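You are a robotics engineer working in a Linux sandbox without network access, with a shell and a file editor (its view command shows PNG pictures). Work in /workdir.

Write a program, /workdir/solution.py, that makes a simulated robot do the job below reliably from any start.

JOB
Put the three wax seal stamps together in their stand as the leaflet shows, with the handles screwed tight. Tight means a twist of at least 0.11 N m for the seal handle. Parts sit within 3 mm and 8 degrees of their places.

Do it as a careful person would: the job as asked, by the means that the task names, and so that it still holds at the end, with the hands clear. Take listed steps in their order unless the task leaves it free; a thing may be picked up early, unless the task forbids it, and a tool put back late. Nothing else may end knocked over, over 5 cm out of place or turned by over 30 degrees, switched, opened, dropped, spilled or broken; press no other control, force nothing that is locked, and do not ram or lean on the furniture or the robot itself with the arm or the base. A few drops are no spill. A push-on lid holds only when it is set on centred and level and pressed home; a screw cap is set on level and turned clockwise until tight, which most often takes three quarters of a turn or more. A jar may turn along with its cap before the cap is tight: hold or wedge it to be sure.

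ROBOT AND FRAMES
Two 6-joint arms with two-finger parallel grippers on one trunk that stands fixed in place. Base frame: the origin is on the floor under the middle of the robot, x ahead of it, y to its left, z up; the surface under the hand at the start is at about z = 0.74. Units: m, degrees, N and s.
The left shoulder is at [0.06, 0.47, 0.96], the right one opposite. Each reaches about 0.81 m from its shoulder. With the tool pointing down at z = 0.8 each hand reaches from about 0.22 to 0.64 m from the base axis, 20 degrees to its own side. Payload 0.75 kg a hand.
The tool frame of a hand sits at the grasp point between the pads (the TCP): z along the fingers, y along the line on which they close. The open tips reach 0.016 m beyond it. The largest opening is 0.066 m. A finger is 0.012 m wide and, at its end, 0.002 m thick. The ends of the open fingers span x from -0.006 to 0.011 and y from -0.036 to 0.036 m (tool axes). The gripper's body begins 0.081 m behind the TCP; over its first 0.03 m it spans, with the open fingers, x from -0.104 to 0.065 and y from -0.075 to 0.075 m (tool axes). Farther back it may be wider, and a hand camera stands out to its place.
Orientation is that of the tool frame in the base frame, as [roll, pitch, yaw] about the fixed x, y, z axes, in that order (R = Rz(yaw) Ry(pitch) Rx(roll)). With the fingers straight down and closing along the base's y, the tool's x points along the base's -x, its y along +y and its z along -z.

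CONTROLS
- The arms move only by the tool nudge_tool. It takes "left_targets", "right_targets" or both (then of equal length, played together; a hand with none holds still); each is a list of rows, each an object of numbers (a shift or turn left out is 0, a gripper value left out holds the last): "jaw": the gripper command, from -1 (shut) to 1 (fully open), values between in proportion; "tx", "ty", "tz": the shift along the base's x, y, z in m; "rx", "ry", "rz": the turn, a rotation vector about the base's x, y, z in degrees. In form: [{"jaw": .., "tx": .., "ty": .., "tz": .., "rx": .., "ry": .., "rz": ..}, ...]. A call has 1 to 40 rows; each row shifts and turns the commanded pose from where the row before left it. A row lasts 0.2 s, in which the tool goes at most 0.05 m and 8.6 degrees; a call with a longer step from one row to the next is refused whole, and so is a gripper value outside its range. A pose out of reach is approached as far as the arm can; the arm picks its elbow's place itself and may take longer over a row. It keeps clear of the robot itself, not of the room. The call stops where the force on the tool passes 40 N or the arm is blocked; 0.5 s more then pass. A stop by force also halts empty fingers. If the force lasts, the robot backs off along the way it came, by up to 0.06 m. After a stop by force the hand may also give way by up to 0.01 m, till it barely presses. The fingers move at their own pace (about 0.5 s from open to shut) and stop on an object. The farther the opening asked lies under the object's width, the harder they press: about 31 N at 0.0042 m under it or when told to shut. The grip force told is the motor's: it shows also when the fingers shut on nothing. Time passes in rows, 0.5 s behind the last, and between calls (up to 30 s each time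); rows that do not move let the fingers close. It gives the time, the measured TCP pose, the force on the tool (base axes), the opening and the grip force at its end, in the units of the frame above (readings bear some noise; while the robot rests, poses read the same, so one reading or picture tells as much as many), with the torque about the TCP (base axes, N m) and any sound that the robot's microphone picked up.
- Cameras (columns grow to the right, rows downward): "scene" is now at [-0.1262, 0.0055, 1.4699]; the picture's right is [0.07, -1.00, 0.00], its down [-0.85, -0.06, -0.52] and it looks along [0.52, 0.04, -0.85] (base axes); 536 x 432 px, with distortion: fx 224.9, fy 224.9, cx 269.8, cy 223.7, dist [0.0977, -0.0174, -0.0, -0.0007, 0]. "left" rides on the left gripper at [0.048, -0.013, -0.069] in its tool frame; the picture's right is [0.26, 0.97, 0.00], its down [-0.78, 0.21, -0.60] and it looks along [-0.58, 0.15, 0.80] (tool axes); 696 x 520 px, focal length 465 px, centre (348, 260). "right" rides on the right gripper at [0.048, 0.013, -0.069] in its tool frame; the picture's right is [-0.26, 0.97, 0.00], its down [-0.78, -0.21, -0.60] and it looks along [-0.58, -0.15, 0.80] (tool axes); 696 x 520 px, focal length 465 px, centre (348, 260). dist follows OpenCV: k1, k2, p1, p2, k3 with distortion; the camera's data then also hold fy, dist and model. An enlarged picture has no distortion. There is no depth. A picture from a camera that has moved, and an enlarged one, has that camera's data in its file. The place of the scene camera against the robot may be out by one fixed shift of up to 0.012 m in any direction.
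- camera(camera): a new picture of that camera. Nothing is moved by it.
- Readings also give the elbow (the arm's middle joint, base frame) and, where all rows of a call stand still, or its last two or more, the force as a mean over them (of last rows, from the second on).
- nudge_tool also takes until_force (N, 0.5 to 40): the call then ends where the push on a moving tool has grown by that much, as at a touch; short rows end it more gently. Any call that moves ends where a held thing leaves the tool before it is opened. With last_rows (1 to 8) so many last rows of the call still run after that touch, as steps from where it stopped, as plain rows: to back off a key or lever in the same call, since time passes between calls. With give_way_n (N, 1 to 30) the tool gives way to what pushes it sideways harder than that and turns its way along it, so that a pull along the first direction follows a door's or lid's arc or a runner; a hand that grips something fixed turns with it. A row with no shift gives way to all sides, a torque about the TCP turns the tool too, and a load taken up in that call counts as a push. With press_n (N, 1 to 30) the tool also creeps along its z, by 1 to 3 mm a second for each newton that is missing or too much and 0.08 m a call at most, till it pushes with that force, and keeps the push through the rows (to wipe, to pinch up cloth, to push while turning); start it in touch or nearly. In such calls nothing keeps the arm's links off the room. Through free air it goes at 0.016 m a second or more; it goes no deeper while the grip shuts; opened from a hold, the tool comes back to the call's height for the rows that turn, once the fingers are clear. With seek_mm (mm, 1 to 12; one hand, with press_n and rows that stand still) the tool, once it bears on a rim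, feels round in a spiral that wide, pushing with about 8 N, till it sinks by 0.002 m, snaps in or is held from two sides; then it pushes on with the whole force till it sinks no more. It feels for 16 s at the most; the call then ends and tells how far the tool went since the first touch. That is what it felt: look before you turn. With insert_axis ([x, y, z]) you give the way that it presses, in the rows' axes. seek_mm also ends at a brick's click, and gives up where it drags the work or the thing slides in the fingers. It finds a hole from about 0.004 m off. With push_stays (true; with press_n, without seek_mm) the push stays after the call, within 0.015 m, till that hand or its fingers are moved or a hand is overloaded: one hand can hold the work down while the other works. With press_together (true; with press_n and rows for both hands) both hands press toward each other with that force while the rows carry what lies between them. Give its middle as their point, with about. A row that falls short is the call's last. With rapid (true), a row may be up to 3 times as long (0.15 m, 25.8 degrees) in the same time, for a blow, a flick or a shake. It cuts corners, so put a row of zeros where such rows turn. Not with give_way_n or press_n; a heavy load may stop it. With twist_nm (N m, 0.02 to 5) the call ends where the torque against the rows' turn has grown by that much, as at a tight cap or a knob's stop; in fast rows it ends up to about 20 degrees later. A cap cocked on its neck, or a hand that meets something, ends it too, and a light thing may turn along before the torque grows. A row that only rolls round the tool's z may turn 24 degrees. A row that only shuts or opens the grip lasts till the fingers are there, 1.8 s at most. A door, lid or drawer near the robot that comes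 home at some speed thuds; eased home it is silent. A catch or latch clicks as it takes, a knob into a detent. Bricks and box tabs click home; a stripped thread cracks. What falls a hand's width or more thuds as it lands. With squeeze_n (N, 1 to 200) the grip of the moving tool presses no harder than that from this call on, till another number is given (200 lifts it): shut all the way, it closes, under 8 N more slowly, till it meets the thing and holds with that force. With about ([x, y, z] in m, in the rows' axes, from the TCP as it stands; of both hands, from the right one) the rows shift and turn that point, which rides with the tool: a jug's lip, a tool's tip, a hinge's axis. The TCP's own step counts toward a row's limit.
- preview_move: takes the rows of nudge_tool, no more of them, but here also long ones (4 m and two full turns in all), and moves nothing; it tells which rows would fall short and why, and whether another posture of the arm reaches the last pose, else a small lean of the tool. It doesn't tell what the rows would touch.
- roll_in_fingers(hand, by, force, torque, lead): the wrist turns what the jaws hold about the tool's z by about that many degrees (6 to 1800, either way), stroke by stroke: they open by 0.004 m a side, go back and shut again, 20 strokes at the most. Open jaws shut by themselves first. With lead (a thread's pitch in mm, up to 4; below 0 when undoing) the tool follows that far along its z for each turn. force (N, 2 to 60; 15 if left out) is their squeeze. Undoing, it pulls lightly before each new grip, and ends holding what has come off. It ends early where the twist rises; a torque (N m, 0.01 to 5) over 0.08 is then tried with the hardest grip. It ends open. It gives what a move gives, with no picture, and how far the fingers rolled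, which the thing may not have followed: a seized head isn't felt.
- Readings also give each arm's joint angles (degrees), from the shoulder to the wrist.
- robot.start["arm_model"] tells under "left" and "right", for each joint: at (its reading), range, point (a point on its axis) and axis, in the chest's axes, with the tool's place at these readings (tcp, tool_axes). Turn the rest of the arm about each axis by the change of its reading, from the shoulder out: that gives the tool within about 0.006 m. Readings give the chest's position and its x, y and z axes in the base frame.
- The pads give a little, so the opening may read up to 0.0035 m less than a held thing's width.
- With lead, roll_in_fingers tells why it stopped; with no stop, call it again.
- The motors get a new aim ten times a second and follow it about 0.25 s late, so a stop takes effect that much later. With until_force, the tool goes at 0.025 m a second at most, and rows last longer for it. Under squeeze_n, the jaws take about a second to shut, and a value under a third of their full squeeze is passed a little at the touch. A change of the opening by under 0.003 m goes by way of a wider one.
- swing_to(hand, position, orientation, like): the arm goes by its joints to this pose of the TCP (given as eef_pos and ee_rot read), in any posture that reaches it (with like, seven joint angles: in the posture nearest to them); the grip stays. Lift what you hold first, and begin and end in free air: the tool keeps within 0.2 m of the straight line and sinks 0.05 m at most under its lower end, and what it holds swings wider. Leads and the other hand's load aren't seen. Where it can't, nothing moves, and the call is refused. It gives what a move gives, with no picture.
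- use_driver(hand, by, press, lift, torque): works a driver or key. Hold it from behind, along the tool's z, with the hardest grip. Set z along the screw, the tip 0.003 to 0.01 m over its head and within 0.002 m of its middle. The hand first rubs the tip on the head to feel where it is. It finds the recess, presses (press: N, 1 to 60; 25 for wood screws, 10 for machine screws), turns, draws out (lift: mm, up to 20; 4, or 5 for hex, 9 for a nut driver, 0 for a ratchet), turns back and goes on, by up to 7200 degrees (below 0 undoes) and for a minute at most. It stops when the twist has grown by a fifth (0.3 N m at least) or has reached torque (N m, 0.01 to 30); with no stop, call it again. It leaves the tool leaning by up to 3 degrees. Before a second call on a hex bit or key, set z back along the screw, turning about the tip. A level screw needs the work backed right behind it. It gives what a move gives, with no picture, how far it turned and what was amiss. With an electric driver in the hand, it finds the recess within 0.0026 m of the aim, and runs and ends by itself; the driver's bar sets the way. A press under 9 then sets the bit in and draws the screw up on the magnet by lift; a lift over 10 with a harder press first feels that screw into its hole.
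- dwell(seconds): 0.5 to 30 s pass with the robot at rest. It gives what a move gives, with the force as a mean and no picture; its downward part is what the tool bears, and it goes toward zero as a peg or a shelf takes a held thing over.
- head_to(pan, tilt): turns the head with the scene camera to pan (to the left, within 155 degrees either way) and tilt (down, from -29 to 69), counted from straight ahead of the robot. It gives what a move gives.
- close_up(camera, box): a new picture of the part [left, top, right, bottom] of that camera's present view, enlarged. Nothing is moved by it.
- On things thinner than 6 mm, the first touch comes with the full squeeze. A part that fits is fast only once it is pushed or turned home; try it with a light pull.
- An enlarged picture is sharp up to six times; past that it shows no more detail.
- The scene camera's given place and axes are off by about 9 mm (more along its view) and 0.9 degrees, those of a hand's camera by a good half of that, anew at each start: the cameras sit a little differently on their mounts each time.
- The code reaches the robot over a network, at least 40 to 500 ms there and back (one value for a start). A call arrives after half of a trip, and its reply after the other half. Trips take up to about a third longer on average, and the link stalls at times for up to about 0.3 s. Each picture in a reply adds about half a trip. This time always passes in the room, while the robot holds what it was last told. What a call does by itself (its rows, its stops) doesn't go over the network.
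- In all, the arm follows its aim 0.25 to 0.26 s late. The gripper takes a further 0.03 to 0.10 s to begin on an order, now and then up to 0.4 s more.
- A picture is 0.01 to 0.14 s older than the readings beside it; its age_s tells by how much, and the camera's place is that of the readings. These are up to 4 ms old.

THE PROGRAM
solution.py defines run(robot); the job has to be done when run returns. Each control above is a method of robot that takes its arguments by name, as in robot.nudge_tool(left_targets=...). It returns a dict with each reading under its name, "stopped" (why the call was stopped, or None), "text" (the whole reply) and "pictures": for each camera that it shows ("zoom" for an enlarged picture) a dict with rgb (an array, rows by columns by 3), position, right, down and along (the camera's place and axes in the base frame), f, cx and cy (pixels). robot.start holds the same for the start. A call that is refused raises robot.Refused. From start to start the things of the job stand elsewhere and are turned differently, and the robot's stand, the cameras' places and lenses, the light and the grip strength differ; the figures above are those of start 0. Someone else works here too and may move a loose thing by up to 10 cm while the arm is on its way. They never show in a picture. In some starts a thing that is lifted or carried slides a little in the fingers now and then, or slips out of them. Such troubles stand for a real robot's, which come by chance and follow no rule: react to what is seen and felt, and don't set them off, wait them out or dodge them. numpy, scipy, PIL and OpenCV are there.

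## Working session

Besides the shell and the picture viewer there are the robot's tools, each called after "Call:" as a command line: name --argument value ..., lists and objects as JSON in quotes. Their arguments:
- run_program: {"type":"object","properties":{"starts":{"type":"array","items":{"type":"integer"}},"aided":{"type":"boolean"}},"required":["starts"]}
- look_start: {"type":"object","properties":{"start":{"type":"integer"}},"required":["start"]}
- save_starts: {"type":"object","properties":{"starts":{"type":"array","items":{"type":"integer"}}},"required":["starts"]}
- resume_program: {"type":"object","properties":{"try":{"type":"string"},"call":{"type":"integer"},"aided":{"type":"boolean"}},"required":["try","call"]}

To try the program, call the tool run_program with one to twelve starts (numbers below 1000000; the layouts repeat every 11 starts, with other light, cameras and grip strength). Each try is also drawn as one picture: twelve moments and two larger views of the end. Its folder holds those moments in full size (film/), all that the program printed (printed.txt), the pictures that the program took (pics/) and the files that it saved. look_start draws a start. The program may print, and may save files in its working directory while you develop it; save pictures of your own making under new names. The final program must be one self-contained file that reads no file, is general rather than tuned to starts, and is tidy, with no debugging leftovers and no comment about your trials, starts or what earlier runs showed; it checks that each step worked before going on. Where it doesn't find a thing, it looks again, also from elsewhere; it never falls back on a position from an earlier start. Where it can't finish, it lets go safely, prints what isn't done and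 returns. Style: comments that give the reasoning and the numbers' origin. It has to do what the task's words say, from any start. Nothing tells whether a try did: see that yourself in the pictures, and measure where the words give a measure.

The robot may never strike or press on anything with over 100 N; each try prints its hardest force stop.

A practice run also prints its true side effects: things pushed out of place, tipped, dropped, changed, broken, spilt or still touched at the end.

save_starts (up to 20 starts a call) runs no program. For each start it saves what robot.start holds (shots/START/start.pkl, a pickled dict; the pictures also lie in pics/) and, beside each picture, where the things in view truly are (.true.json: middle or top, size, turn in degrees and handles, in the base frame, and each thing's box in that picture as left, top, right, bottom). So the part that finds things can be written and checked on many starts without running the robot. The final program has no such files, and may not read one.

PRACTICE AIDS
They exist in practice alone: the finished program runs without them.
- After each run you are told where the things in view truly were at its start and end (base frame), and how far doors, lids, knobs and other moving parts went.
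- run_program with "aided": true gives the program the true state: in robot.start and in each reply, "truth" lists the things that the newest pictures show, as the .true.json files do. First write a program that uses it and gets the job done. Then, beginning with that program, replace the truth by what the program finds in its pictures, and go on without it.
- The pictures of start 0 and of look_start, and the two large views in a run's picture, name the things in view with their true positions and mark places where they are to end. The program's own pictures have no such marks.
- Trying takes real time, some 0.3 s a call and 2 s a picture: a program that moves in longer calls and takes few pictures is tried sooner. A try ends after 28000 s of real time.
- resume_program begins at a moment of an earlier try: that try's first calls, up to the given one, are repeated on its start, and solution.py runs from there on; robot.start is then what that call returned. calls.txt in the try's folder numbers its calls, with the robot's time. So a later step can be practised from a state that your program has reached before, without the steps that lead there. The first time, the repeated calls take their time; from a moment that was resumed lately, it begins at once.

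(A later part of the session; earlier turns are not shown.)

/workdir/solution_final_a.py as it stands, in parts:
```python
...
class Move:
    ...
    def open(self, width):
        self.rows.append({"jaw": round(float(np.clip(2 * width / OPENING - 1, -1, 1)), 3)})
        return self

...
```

View /tmp/end_scene.png

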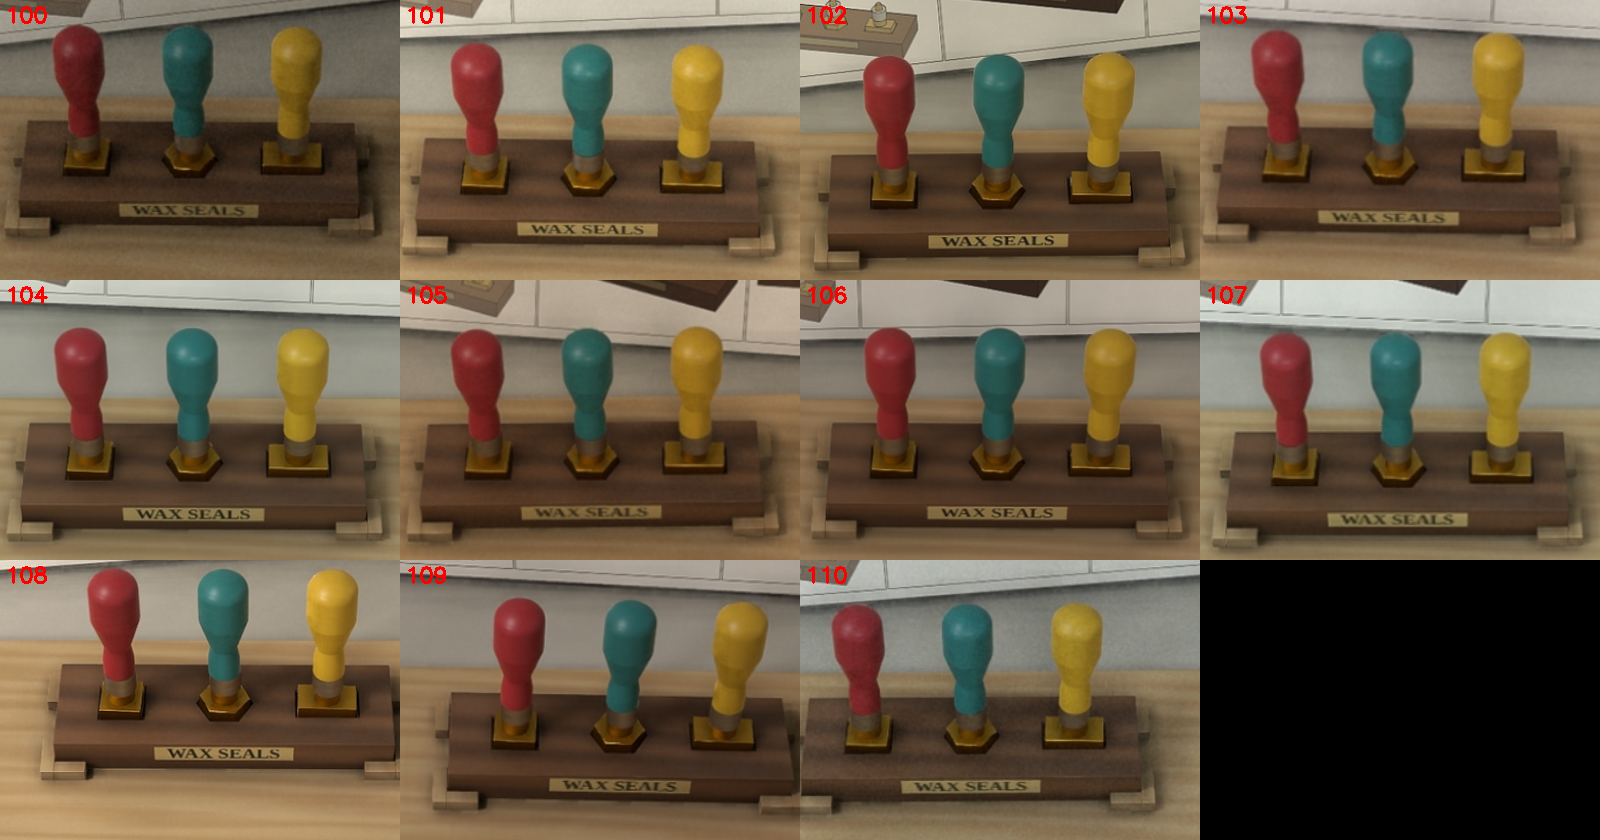

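View /tmp/end_hand.png

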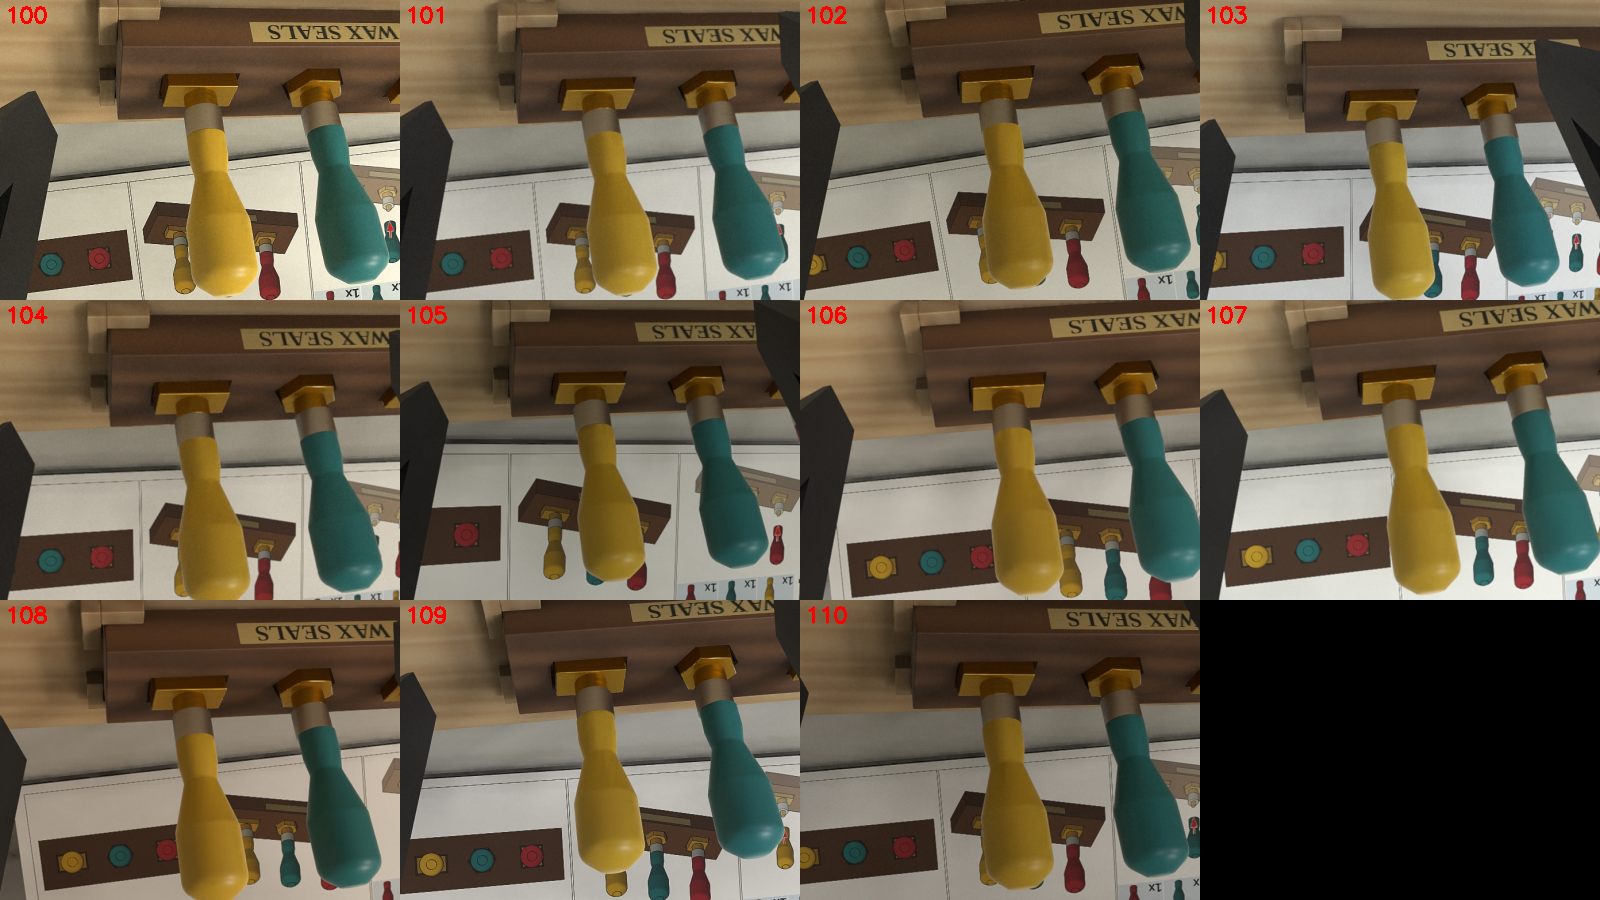

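```bash
cd /workdir && sed -n '/^class Job/,/def screw/p' solution.py
```

```text
class Job:
    def __init__(self, robot):
        self.world = world = World(robot)
        self.belief, self.arms, self.stand = world.belief, world.arms, world.stand
        dies = [Seat([die], self.stand, None, (0, y, POCKET_FLOOR), STAND_TOP - POCKET_FLOOR)
                for die, (y, _, _) in zip(world.dies, STAMPS)]
        collars = [Seat(world.collars, self.stand, die, UP * BOSS, STUD - BOSS) for die in dies]
        # A handle slides 3 mm onto the stud before the thread begins.
        handles = [Seat([handle], self.stand, collar, UP * (STUD - 3 * MM), 3 * MM, threaded=True)
                   for handle, collar in zip(world.handles, collars)]
        # The leaflet's order. The middle handle goes first, as the outer ones would hem in its strokes.
        self.seats = [row[k] for row in (dies, collars) for k in (0, 2, 1)] + [handles[k] for k in (1, 0, 2)]

    # ------------------------------------------------ moving about

    def other(self, arm):
        return self.arms[1 - self.arms.index(arm)]

    def travel(self, arm, goal):
        arm.parked = False
        arm.go(*Room(self.world).add_hand(self.other(arm)).route(arm, goal))

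    def park(self, arm):
        """Takes the hand to its own side, out of the other's way and out of the scene camera's view."""
        place = pose(DOWN, (0.3, 0.42 * arm.sign, 0.98))
        if not arm.parked and arm.aim is not None:
            self.travel(arm, place)
        if not arm.synced:
            arm.swing(place)
        arm.parked = True

    def lift(self, arm, by):
        arm.go(arm.straight(arm.pose(), arm.raised(arm.pose(), by), 8 * MM))

    def lower(self, arm, height):
        """Lowers the held part straight down to that height, and bears on it lightly."""
        tool = arm.pose()
        way = arm.straight(tool, shifted(tool, UP * (height - 2 * MM - arm.load.pose()[2, 3])), 3 * MM)
        Move(arm).through(way).press(1.5, rows=2).wait(1).run()

    def withdraw(self, arm, opening):
        """Opens the fingers and draws them back."""
        Move(arm).press(0).open(opening).run()
        arm.go(arm.straight(arm.pose(), backed(arm.pose(), APPROACH), 12 * MM))

    # ------------------------------------------------ looking

    def take_post(self, arm, target, azimuth, lean, distance=0.25):
        """Turns a hand's camera on the target; False if there is no room for that."""
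        room = Room(self.world).add_hand(self.other(arm))
        for farther in (0, 0.07):
            tool = room.viewpoint(arm, target, azimuth, lean, distance + farther)
            if tool is not None:
                if arm.width < OPENING - 5 * MM:
                    Move(arm).open(OPENING).run()
                self.travel(arm, tool)
                return True
        return False

    def overlook(self):
        for arm in self.arms:
            self.park(arm)
        return self.world.overlook(np.array(list(itertools.product(*WORK_AREA.T, (TABLE, TABLE + 0.06)))))

    def begin(self):
        """Finds the stand and the parts, and how far the arms and their cameras lie off their readings."""
        world = self.world
        for tilt in (48, 54, 42):   # the first has the work area in the middle of the picture
            world.link.call("head_to", pan=0, tilt=tilt)
            search = Search(world, self.overlook())
            search.large(self.stand, (0.5, 0.62))
            if self.stand.found:
                break
        else:
            raise Trouble("the stand is nowhere in sight")
        world.board.put(self.stand, BOARD_FROM_STAND, covariance([MM, MM, 0.2 * MM], np.array([0.05, 0.05, 0.4]) * DEG))
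        world.see(search.shot, world.board)
        search.take_stock()
        search.large(world.leaflet, (0.75, 0.85))
        search.parts()
        for arm in self.arms:
            self.calibrate(arm)
        self.search()

    def calibrate(self, arm):
        """Has the hand's camera find its own fingers, and the stand from two sides."""
        world, views = self.world, 0
        if not any(world.find_mount(arm) for _ in range(3)):
            raise Trouble(f"the {arm.name} camera doesn't show the fingers")
        for turn, lean in ((25, 0), (-25, 25), (0, 30), (45, 30), (25, 0)):
            middle = apply(self.stand.pose(), UP * STAND_TOP)
            azimuth = heading(middle - arm.shoulder) + arm.sign * turn * DEG
            if views < 2 and self.take_post(arm, middle, azimuth, lean * DEG):
                shot = world.shoot(arm)
                if world.see(shot, self.stand, least=0.4, tries=96):   # it may show 3 cm and 7 degrees off
                    world.see(shot, world.board)
                    views += 1
        self.park(arm)
        if not views:
            raise Trouble(f"the {arm.name} camera doesn't show the stand")

    def survey(self):
        """Checks from above that the loose things are still in their places, and looks for those that aren't."""
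        world, shot = self.world, self.overlook()
        if not world.see(shot, self.stand):
            self.belief.loosen(self.stand, covariance([40 * MM, 40 * MM, 0], [0, 0, 10 * DEG]))
            world.see(shot, self.stand, tries=96)
        for part in world.parts:
            if part.loose:
                part.found = bool(world.see(shot, part))
        Search(world, shot).parts()

    def search(self):
        """Looks with the hands' cameras for parts that the scene camera doesn't show."""
        for x, y in itertools.product((0.64, 0.48, 0.32), (0.08, -0.08, 0.3, -0.28)):
            if all(part.found for part in self.world.parts):
                return
            arm, target = self.arms[y < 0], np.array([x, y, self.world.table])
            self.park(self.other(arm))
            if self.take_post(arm, target, heading(target - arm.shoulder), 0, 0.3):
                shot = self.world.shoot(arm)
                self.world.see(shot, self.stand)
                Search(self.world, shot).parts()

    def miss(self, part, why):
        """A loose part's place is forgotten; one in a seat or a hand will be looked into."""
        part.found = not part.loose
        raise Trouble(f"the {part} {why}")

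    def see_stamp(self, shot, seat):
        """Learns where the stand and the parts under this seat are; tells whether what carries the seat shows."""
        stand = self.world.see(shot, self.stand)
        return any([self.world.see(shot, below.part) for below in reversed(seat.stack[1:])] or [stand])

    def loosen_load(self, arm, shift=MM, turn=2 * DEG):
        """Between flat pads a part can slide, and turn about the line on which they close."""
        part = arm.load
        self.belief.loosen(part, covariance(shift * np.array([1, 0.1, 1]), turn * np.array([0.2, 1, 0.2]),
                                            about=part.local[:3, 2] * part.kind.grip))

    def see_load(self, shot, arm):
        """Learns how the part sits in the fingers, even if it has slid to their tips or swung round."""
        part, world = arm.load, self.world
        self.loosen_load(arm)
        if world.see(shot, part, least=0.45):   # a die's stud alone, which matches after any slide, gives 0.4
            return
        held, grip = part.local, pose(p=apply(part.local, UP * part.kind.grip))

        def suppose(angle):
            part.put(arm, grip @ pose(ry(angle)) @ inv(grip) @ held, covariance(0.5 * MM, 2 * DEG))
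            self.loosen_load(arm, 7 * MM, 6 * DEG)

        def evidence(angle):   # how many more of its edge points are found than chance would give
            suppose(angle)
            fit = world.fit(shot, part, 32)
            return (fit.support - 0.25) * fit.count

        suppose(max(np.arange(-90, 91, 12) * DEG, key=evidence))
        if not world.see(shot, part, least=0.35, tries=32):
            raise Trouble(f"the {part} doesn't show in the fingers")

    def is_filled(self, shot, seat):
        """Whether the seat's part sits in it, well within the task's 3 mm and 8 degrees; None if it doesn't show."""
        part = seat.part
        self.belief.loosen(part, covariance([0.5 * MM, 0.5 * MM, 2 * MM], 2 * DEG))
        if not self.world.see(shot, part, least=0.35):
            return None
        off = change(seat.local, part.local)
        if norm(off[:2]) > 2.5 * MM or -off[2] > 2 * MM or lean_of(part.local) > 6 * DEG:
            return False
        # Then it stands upright within its play, and all but a handle lie flat on what carries them.
        play = covariance([0.4 * MM, 0.4 * MM, 1 if seat.threaded else 0.1 * MM], [0.3 * DEG, 0.3 * DEG, 10])
        self.belief.learn(lambda values: values[part], off * [1, 1, 1, 1, 1, 0], play)
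        seat.done |= not seat.threaded
        return True

    def inspect(self, seat):
        """Finds out, from both sides if need be, which of the parts up to this seat are in place.
        One that is vouches for those under it."""
        doubtful, askew = [filled for filled in seat.stack if filled.part], set()
        for arm in sorted(self.arms, key=lambda arm: arm.parked):
            target = apply(seat.die.pose(), UP * STUD)
            if doubtful:
                self.park(self.other(arm))
            if doubtful and self.take_post(arm, target, heading(target - arm.shoulder) + arm.sign * 25 * DEG, 30 * DEG):
                shot = self.world.shoot(arm, zoom=2)
                self.belief.loosen(self.stand, covariance([MM, MM, 0], [0, 0, 0.5 * DEG]))
                self.see_stamp(shot, doubtful[0])
                for k, filled in enumerate(doubtful):
                    verdict = self.is_filled(shot, filled)
                    if verdict:
                        doubtful = doubtful[:k]
                        break
                    if verdict is False:
                        askew.add(filled)
        for empty in doubtful:
            empty.part.put(None, shifted(empty.part.pose(), -UP * self.world.table), covariance(MM, 2 * DEG))
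            empty.part.found = empty in askew
            empty.part, empty.done, empty.turned = None, False, 0.0

    # ------------------------------------------------ picking up and putting down

    def reach_for(self, arm, part, axes, spare, rise=0.0, seat=None):
        """Brings the open fingers round a part, looking twice on the way. False if it proves to be hemmed in."""
        world, planned, opening = self.world, part.pose(), part.kind.width + spare

        def goal():
            turn = 0 if seat else rotvec(part.pose()[:3, :3] @ planned[:3, :3].T)[2]
            return gripping(grip_point(part.kind, (seat or part).pose()) + UP * rise, rz(turn) @ axes)

        def look():
            shot = world.shoot(arm)
            if seat:
                self.see_stamp(shot, seat)
            if not world.see(shot, part):
                self.miss(part, "isn't where it was")
            return shot

        self.park(self.other(arm))
        Move(arm).open(opening).run()
        self.travel(arm, backed(goal(), APPROACH))
        if part.loose:
            self.belief.loosen(part, covariance([2 * MM, 2 * MM, 0.2 * MM], [0, 0, 3 * DEG]))
        shot = look()
        for thing in [self.stand] + world.parts:
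            if thing is not part and thing.loose and norm((thing.pose() - planned)[:3, 3]) < 0.15:
                if world.see(shot, thing) is False and thing is not self.stand:
                    self.miss(thing, "isn't where it was")
        if max(Room(world, part).crowding(arm, goal(), opening).values()) >= BLOCKED:
            return False
        lined_up = backed(goal(), APPROACH - 10 * MM)
        arm.go(np.vstack([arm.straight(arm.pose(), lined_up, 10 * MM), arm.straight(lined_up, goal(), 8 * MM)]))
        look()
        for _ in range(2):
            if norm(apply(goal(), PAD) - apply(arm.pose(), PAD)) > 1.3 * MM:
                arm.go(arm.straight(arm.pose(), goal(), 4 * MM))
        return True

    def check_grip(self, arm, part):
        if not -4.5 * MM < arm.width - part.kind.width < 7 * MM:   # the pads give by up to 3.5 mm
            self.miss(part, "isn't in the fingers")

    def pick(self, plan):
        arm, part = plan.arm, plan.part
        if not self.reach_for(arm, part, plan.axes, plan.spare, plan.rise):
            return False
        Move(arm).shut().run(squeeze_n=SQUEEZE)
        self.check_grip(arm, part)
        # The pads push the part into the middle between them, and turn it square to them.
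        T = inv(arm.pose()) @ part.pose()
        grip, axis = apply(T, UP * part.kind.grip) * [1, 0, 1], unit(T[:3, 2] * [1, 0, 1])
        askew = np.cross(T[:3, 2], axis)
        axes = np.array([np.cross([0, 1, 0], axis), [0, 1, 0], axis]).T
        doubt = covariance(np.array([1, 0.4, 1]) * MM, [DEG + 0.6 * norm(askew), 2 * DEG, 3 * DEG],
                           axes, about=axis * part.kind.grip)
        part.put(arm, pose(rot(askew) @ T[:3, :3], grip - axis * part.kind.grip), doubt)
        arm.load = part
        self.lift(arm, 25 * MM)
        self.check_grip(arm, part)
        return True

    def put(self, plan):
        """Takes the held part to its seat, or to a spot on the way; anew if it has turned in the fingers."""
        arm, part, seat = plan.arm, plan.part, plan.seat
        for _ in range(3):
            before = part.local
            target, seated = plan.destination(before)
            if target is None:
                raise Trouble(f"there is no room to put the {part} down")
            spin = inv(seat.pose()) @ target
            self.travel(arm, shifted(target @ inv(before), UP * (HOVER + seated * seat.entry)))
            self.check_grip(arm, part)
            shot = self.world.shoot(arm)
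            self.see_load(shot, arm)
            if norm(part.local[:3, 2] - before[:3, 2]) < 5 * DEG:
                break
        if seated:
            self.see_stamp(shot, seat)
            self.insert(arm, seat, spin)
        else:
            self.set_down(arm, target)

    def set_down(self, arm, target):
        part = arm.load
        arm.go(arm.straight(arm.pose(), shifted(target @ inv(part.local), UP * 6 * MM), 6 * MM))
        self.lower(arm, target[2, 3])
        T, upright = part.pose(), lean_of(target) < 45 * DEG
        T = pose(rot(np.cross(T[:3, 2], UP)) @ T[:3, :3] if upright else T[:3, :3], T[:3, 3])
        T[2, 3] -= apply(T, part.shape.points)[:, 2].min()
        tilt = 0.3 * DEG if upright else 5 * DEG
        arm.load = None
        part.put(None, T, covariance([3 * MM, 3 * MM, 0.3 * MM if upright else MM], [tilt, tilt, 6 * DEG]))
        self.withdraw(arm, part.kind.width + SPARE)
        if not self.world.see(self.world.shoot(arm), part):
            self.miss(part, "didn't stay where it was put")

    def lay_down(self, arm):
        """Gets rid of a part however it sits in the fingers: lowers it onto a free spot till it bears, and lets go."""
        room = Room(self.world)
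        tools = gripping(room.spots(())[:, None, None] + UP * 12 * MM)
        tool = tools[cheapest(room.costs(arm, tools, OPENING) + ((tools[..., 2, 0] - arm.pose()[2, 0]) / 0.3) ** 2)]
        self.travel(arm, shifted(tool, UP * 60 * MM))
        arm.sink(arm.pose()[2, 3] - tool[2, 3])
        arm.load.found, arm.load = False, None
        self.withdraw(arm, arm.width + SPARE)

    def fetch(self, part):
        """The last resort for a part that defies the planned grips: it is taken wherever the fingers have room,
        even if the hand's camera can't make out how it lies, and laid down in the open."""
        world = self.world
        cost, arm, axes, opening, height, rise = any_grip(world, part)
        if not np.isfinite(cost):
            self.miss(part, "is out of reach")

        def goal():
            return gripping(grip_point(part.kind, part.pose(), height) + UP * rise, axes)

        part.failed_grips.append((arm, axes))
        self.park(self.other(arm))
        Move(arm).open(opening).run()
        self.travel(arm, backed(goal(), APPROACH))
        for gap in (APPROACH - 15 * MM, 0):
            shot = world.shoot(arm)
            for thing in (self.stand, part):
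                world.see(shot, thing)
            arm.go(arm.straight(arm.pose(), backed(goal(), gap), 8 * MM))
        Move(arm).shut().run(squeeze_n=SQUEEZE)
        if arm.width < 8 * MM:   # nothing, or no more than one of the board's pegs
            self.miss(part, "isn't in the fingers")
        part.put(arm, inv(arm.pose()) @ part.pose(), covariance(5 * MM, 20 * DEG))
        arm.load = part
        self.lift(arm, 25 * MM)
        self.lay_down(arm)
        part.failed_grips.clear()
        self.survey()
        self.search()

    def fill(self, seat, arm):
        """Takes the part as being in its seat from now on."""
        seat.part, arm.load = arm.load, None
        seat.part.put(seat.base, seat.local, covariance(0.5 * MM, DEG))

    def enter(self, arm, seat, spin):
        """Lines the held part up with its seat, turned by `spin`, and lowers it into the mouth. It is never
        dragged over the rim, which would rock the die: if it doesn't go in, it is lifted and offered again.
        A camera tells distance badly, and can't see a handle's foot under the fingers. So the other
        hand watches from the side."""
        part, helper, world = arm.load, self.other(arm), self.world
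        azimuth, held, misses = heading(-arm.pose()[:3, 0]), part.local, []
        depth = 1.5 * MM if seat.threaded else 3.7 * MM   # half way from where it may catch to where it is in

        def hover():
            return shifted(seat.pose() @ spin, UP * (seat.entry + 5 * MM)) @ inv(part.local)

        def height():
            return part.pose()[2, 3] - seat.mouth()[2]

        def watch():
            if helper.parked:
                return False
            shot = world.shoot(helper, zoom=2.5)
            seen = self.see_stamp(shot, seat)
            world.see(shot, part)
            return seen

        for offer in range(OFFERS):
            arm.go(arm.straight(arm.pose(), hover(), 4 * MM))
            if offer in WATCH_FROM:
                self.take_post(helper, seat.mouth(), azimuth + arm.sign * WATCH_FROM[offer], 30 * DEG)
            if seat.below:   # a die has play in its pocket
                self.belief.loosen(seat.base, covariance([0.3 * MM, 0.3 * MM, 0], [0, 0, DEG]))
            shot = world.shoot(arm)
            self.see_load(shot, arm)
            if norm(part.local[:3, 2] - held[:3, 2]) > 5 * DEG and not np.isfinite(arm.strain(hover())):
                raise Trouble(f"the {part} has turned in the fingers, too far for the arm to follow")
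            if not any([self.see_stamp(shot, seat), watch()]):
                raise Trouble(f"the seat of the {part} doesn't show")
            if norm(change(hover(), arm.pose())[3:]) > 1.5 * DEG or height() < 2 * MM:
                arm.go(arm.straight(arm.pose(), hover(), 4 * MM))
            drift = arm.sinking() / -arm.sinking()[2] * (height() + MM)
            arm.trim(part.local[:3, 3], seat.mouth() + likeliest(misses) - drift)
            arm.sink(height() + 5.5 * MM)
            misses.append((part.pose() - seat.pose())[:2, 3])
            if part.kind.period and height() > -5 * MM:
                arm.jiggle()
            self.check_grip(arm, part)
            self.loosen_load(arm)
            watch()
            if height() < -depth and norm((part.pose() - seat.pose())[:2, 3]) < 4 * MM:
                return
        raise Trouble(f"the {part} doesn't go into its seat")

    def insert(self, arm, seat, spin):
        part, helper, world = arm.load, self.other(arm), self.world
        self.enter(arm, seat, spin)
        self.lower(arm, seat.pose()[2, 3])
        foot = part.pose()[:3, 3]
        self.fill(seat, arm)
        if seat.threaded:   # a first stroke before letting go, so that the thread holds it upright
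            self.park(helper)
            ring = pose(rz(AZIMUTHS), foot) @ shifted(arm.pose(), -foot)
            steps = max(1, sweeps(Room(world, part).costs(arm, ring, part.kind.width + SPARE))[0])
            Move(arm).through(inverse(arm.shoulder, ring[:-steps - 1:-1]), down=2).wait(1).run()
            seat.turned = steps * STEP
        self.withdraw(arm, part.kind.width + SPARE)
        shot = world.shoot(arm) if helper.parked else world.shoot(helper, zoom=2.5)
        self.see_stamp(shot, seat)
        self.park(helper)
        if not self.is_filled(shot, seat):
            raise Trouble(f"the {part} doesn't show square in its seat")

    # ------------------------------------------------ screwing

    def screw(self, seat):
```

```bash
cd /workdir && python3 - <<'E'
import itertools
for s in (107,102):
    L=[l.split() for l in open(f'runs/036_start{s}/calls.txt')]
    print(s, L[0], L[1])
    out=[]
    for k,g in itertools.groupby([l for l in L if l[0].isdigit()],key=lambda l:l[3]):
        g=list(g)
        if k in('camera','head_to') or (k=='close_up' and len(g)>3): out.append(f"{g[0][0]}@{float(g[0][1]):.0f}:{k}x{len(g)}")
    print(' '.join(out))
E
ls runs/036_start107/pics | sed 's/.*_//' | sort | uniq -c
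```

```text
107 ['1', '1.4', 's', 'head_to'] ['2', '3.2', 's', 'swing_to']
1@1:head_tox1 4@5:camerax1 5@6:close_upx6 12@20:camerax1 14@21:camerax1 17@28:camerax1 19@33:camerax1 22@40:camerax1 24@42:camerax1 27@48:camerax1 29@53:camerax1 33@67:camerax1 35@70:camerax1 41@82:camerax1 44@89:camerax1 62@123:camerax1 64@126:camerax1 68@136:camerax1 71@143:camerax1 93@184:camerax1 95@187:camerax1 101@200:camerax1 105@208:camerax1 129@250:camerax1 131@253:camerax1 137@266:camerax1 141@275:camerax1 162@314:camerax1 164@317:camerax1 168@325:camerax1 172@333:camerax1 192@371:camerax1 199@390:camerax1 200@390:close_upx6 208@403:camerax1 215@423:camerax1 216@423:close_upx6 224@436:camerax1 226@439:camerax1 250@475:camerax1 251@476:close_upx6 259@487:camerax1 266@506:camerax1 267@507:close_upx6 275@520:camerax1 282@540:camerax1 283@540:close_upx6 291@553:camerax1 293@555:camerax1 318@590:camerax1 319@590:close_upx6 327@604:camerax1 329@608:camerax1 335@618:camerax1 340@626:camerax1 343@632:camerax1 345@635:camerax1 351@648:camerax1 356@656:camerax1 359@661:camerax1 361@664:camerax1 367@676:camerax1 371@684:camerax1 390@716:camerax1 392@719:camerax1 396@729:camerax1 399@737:camerax1 418@765:camerax1 421@773:camerax1 423@776:camerax1 434@808:camerax1 443@837:camerax1 452@866:camerax1 461@895:camerax1 470@923:camerax1 484@960:camerax1 486@963:camerax1 492@974:camerax1 495@982:camerax1 511@1008:camerax1 514@1016:camerax1 516@1019:camerax1 525@1054:camerax1 534@1087:camerax1 543@1121:camerax1 552@1154:camerax1 561@1188:camerax1 570@1222:camerax1 579@1241:camerax1 581@1244:camerax1 587@1257:camerax1 590@1265:camerax1 610@1295:camerax1 613@1303:camerax1 615@1306:camerax1 626@1343:camerax1 635@1377:camerax1 644@1411:camerax1 653@1445:camerax1 666@1485:camerax1 667@1486:close_upx6
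102 ['1', '1.2', 's', 'head_to'] ['2', '3.1', 's', 'swing_to']
1@1:head_tox1 4@5:camerax1 5@5:close_upx12 18@21:camerax1 20@22:camerax1 23@29:camerax1 25@34:camerax1 28@41:camerax1 30@42:camerax1 33@48:camerax1 35@52:camerax1 39@64:camerax1 41@67:camerax1 47@79:camerax1 50@86:camerax1 72@120:camerax1 74@123:camerax1 79@132:camerax1 84@138:camerax1 88@151:camerax1 90@154:camerax1 96@164:camerax1 100@173:camerax1 115@194:camerax1 117@197:camerax1 122@206:camerax1 125@213:camerax1 142@244:camerax1 144@247:camerax1 150@255:camerax1 154@263:camerax1 163@270:camerax1 182@304:camerax1 184@307:camerax1 189@315:camerax1 193@323:camerax1 213@357:camerax1 215@359:camerax1 221@370:camerax1 226@377:camerax1 230@390:camerax1 232@392:camerax1 238@402:camerax1 242@410:camerax1 264@445:camerax1 266@448:camerax1 272@459:camerax1 276@466:camerax1 294@488:camerax1 298@499:camerax1 300@502:camerax1 310@535:camerax1 319@565:camerax1 328@596:camerax1 337@627:camerax1 346@658:camerax1 358@689:camerax1 360@692:camerax1 368@708:camerax1 373@715:camerax1 379@732:camerax1 380@732:close_upx12 394@742:camerax1 396@744:camerax1 402@758:camerax1 407@764:camerax1 410@768:camerax1 412@770:camerax1 417@779:camerax1 421@787:camerax1 435@807:camerax1 438@814:camerax1 440@817:camerax1 449@851:camerax1 458@885:camerax1 467@920:camerax1 476@955:camerax1 491@998:camerax1 493@1001:camerax1 499@1012:camerax1 502@1019:camerax1 523@1046:camerax1 526@1054:camerax1 528@1057:camerax1 539@1096:camerax1 548@1132:camerax1 557@1169:camerax1 566@1205:camerax1 573@1220:camerax1 574@1220:close_upx12
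     59 left.json
     59 left.png
     27 right.json
     27 right.png
      9 scene.json
      9 scene.png
     79 zoom.json
     79 zoom.png
```

```bash
cd /workdir && python3 - <<'E'
import glob,json,cv2,numpy as np
def pics(s):
    L=[l.split() for l in open(f'runs/036_start{s}/calls.txt')]
    calls=[l for l in L if l[0].isdigit() and l[3] in('camera','close_up')]
    fs=sorted(glob.glob(f'runs/036_start{s}/pics/*.png'))
    return calls,fs
calls,fs=pics(107)
print(len(calls),len(fs)); print([f.split('/')[-1][:-4] for f in fs[:110]])
E
```

```text
171 174
['000_left', '000_right', '000_scene', '005_scene', '006_zoom', '007_zoom', '008_zoom', '009_zoom', '010_zoom', '011_zoom', '014_left', '016_left', '020_left', '023_left', '027_right', '029_right', '033_right', '036_right', '042_left', '044_left', '052_left', '057_left', '058_zoom', '069_zoom', '074_zoom', '079_left', '082_left', '087_left', '090_left', '092_zoom', '105_zoom', '110_zoom', '117_right', '119_right', '127_right', '131_right', '132_zoom', '148_zoom', '152_zoom', '159_left', '161_left', '168_left', '172_left', '173_zoom', '185_zoom', '189_zoom', '195_right', '198_right', '202_right', '206_right', '207_zoom', '218_zoom', '222_zoom', '229_left', '234_zoom', '236_scene', '237_zoom', '238_zoom', '239_zoom', '240_zoom', '241_zoom', '242_zoom', '245_left', '251_zoom', '253_scene', '254_zoom', '255_zoom', '256_zoom', '257_zoom', '258_zoom', '259_zoom', '262_left', '264_left', '290_scene', '291_zoom', '292_zoom', '293_zoom', '294_zoom', '295_zoom', '296_zoom', '299_right', '304_zoom', '307_scene', '308_zoom', '309_zoom', '310_zoom', '311_zoom', '312_zoom', '313_zoom', '316_left', '322_zoom', '324_scene', '325_zoom', '326_zoom', '327_zoom', '328_zoom', '329_zoom', '330_zoom', '333_right', '335_right', '361_scene',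 '362_zoom', '363_zoom', '364_zoom', '365_zoom', '366_zoom', '367_zoom', '370_left', '372_left', '378_left']
```

```bash
cd /workdir && python3 - <<'E'
import cv2,numpy as np
n='229_left 234_zoom 245_left 251_zoom 262_left 264_left 299_right 304_zoom 316_left 322_zoom 333_right 335_right'.split()
ts=[]
for k in n:
    h=cv2.resize(cv2.imread(f'runs/036_start107/pics/{k}.png'),(400,300),interpolation=cv2.INTER_AREA)
    cv2.putText(h,k,(5,22),0,.7,(0,0,255),2); ts.append(h)
cv2.imwrite('/tmp/m107.png',np.vstack([np.hstack(ts[i:i+4]) for i in range(0,12,4)]))
E
sed -n '186,330p' runs/036_start107/calls.txt | awk '{printf "%s:%s:%s ", $1,$2,substr($4,1,3)}'
```

```text
186:351.4:nud 187:351.7:clo 188:357.3:nud 189:363.2:nud 190:365.2:nud 191:370.5:nud 192:370.8:cam 193:372.1:nud 194:377.7:nud 195:379.0:nud 196:384.1:nud 197:384.4:clo 198:389.9:nud 199:390.1:cam 200:390.5:clo 201:390.8:clo 202:391.2:clo 203:391.5:clo 204:391.9:clo 205:392.2:clo 206:397.4:nud 207:403.0:nud 208:403.2:cam 209:404.7:nud 210:410.2:nud 211:411.5:nud 212:416.5:nud 213:416.7:clo 214:422.6:nud 215:422.8:cam 216:423.1:clo 217:423.5:clo 218:423.9:clo 219:424.2:clo 220:424.6:clo 221:424.9:clo 222:430.6:nud 223:436.1:nud 224:436.3:cam 225:438.4:nud 226:438.6:cam 227:440.9:nud 228:442.2:nud 229:444.4:nud 230:450.3:nud 231:451.3:nud 232:452.3:nud 233:453.3:nud 234:454.3:nud 235:455.2:nud 236:456.2:nud 237:457.1:nud 238:458.1:nud 239:459.0:nud 240:460.0:nud 241:460.9:nud 242:461.9:nud 243:462.8:nud 244:463.8:nud 245:464.8:nud 246:465.7:nud 247:467.1:nud 248:469.2:nud 249:475.2:nud 250:475.4:cam 251:475.8:clo 252:476.1:clo 253:476.5:clo 254:476.9:clo 255:477.2:clo 256:477.6:clo 257:482.1:nud 258:487.0:nud 259:487.3:cam 260:488.6:nud 261:493.6:nud 262:494.8:nud 263:500.0:nud 264:500.2:clo 265:506.0:nud 266:506.2:cam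 267:506.6:clo 268:506.9:clo 269:507.3:clo 270:507.6:clo 271:508.0:clo 272:508.4:clo 273:513.7:nud 274:519.6:nud 275:519.9:cam 276:521.2:nud 277:527.2:nud 278:528.5:nud 279:533.6:nud 280:533.9:clo 281:539.7:nud 282:540.0:cam 283:540.3:clo 284:540.7:clo 285:541.0:clo 286:541.4:clo 287:541.8:clo 288:542.1:clo 289:547.3:nud 290:552.4:nud 291:552.7:cam 292:554.5:nud 293:554.7:cam 294:556.9:nud 295:558.7:nud 296:560.8:nud 297:564.4:nud 298:565.3:nud 299:566.3:nud 300:567.2:nud 301:568.2:nud 302:569.1:nud 303:570.1:nud 304:571.1:nud 305:572.0:nud 306:573.0:nud 307:573.9:nud 308:574.9:nud 309:575.9:nud 310:576.8:nud 311:577.8:nud 312:578.7:nud 313:579.6:nud 314:580.7:nud 315:582.1:nud 316:584.2:nud 317:589.2:nud 318:589.5:cam 319:589.8:clo 320:590.2:clo 321:590.5:clo 322:590.9:clo 323:591.3:clo 324:591.6:clo 325:597.6:nud 326:604.2:nud 327:604.4:cam 328:607.2:nud 329:607.5:cam 330:609.2:nud 
```

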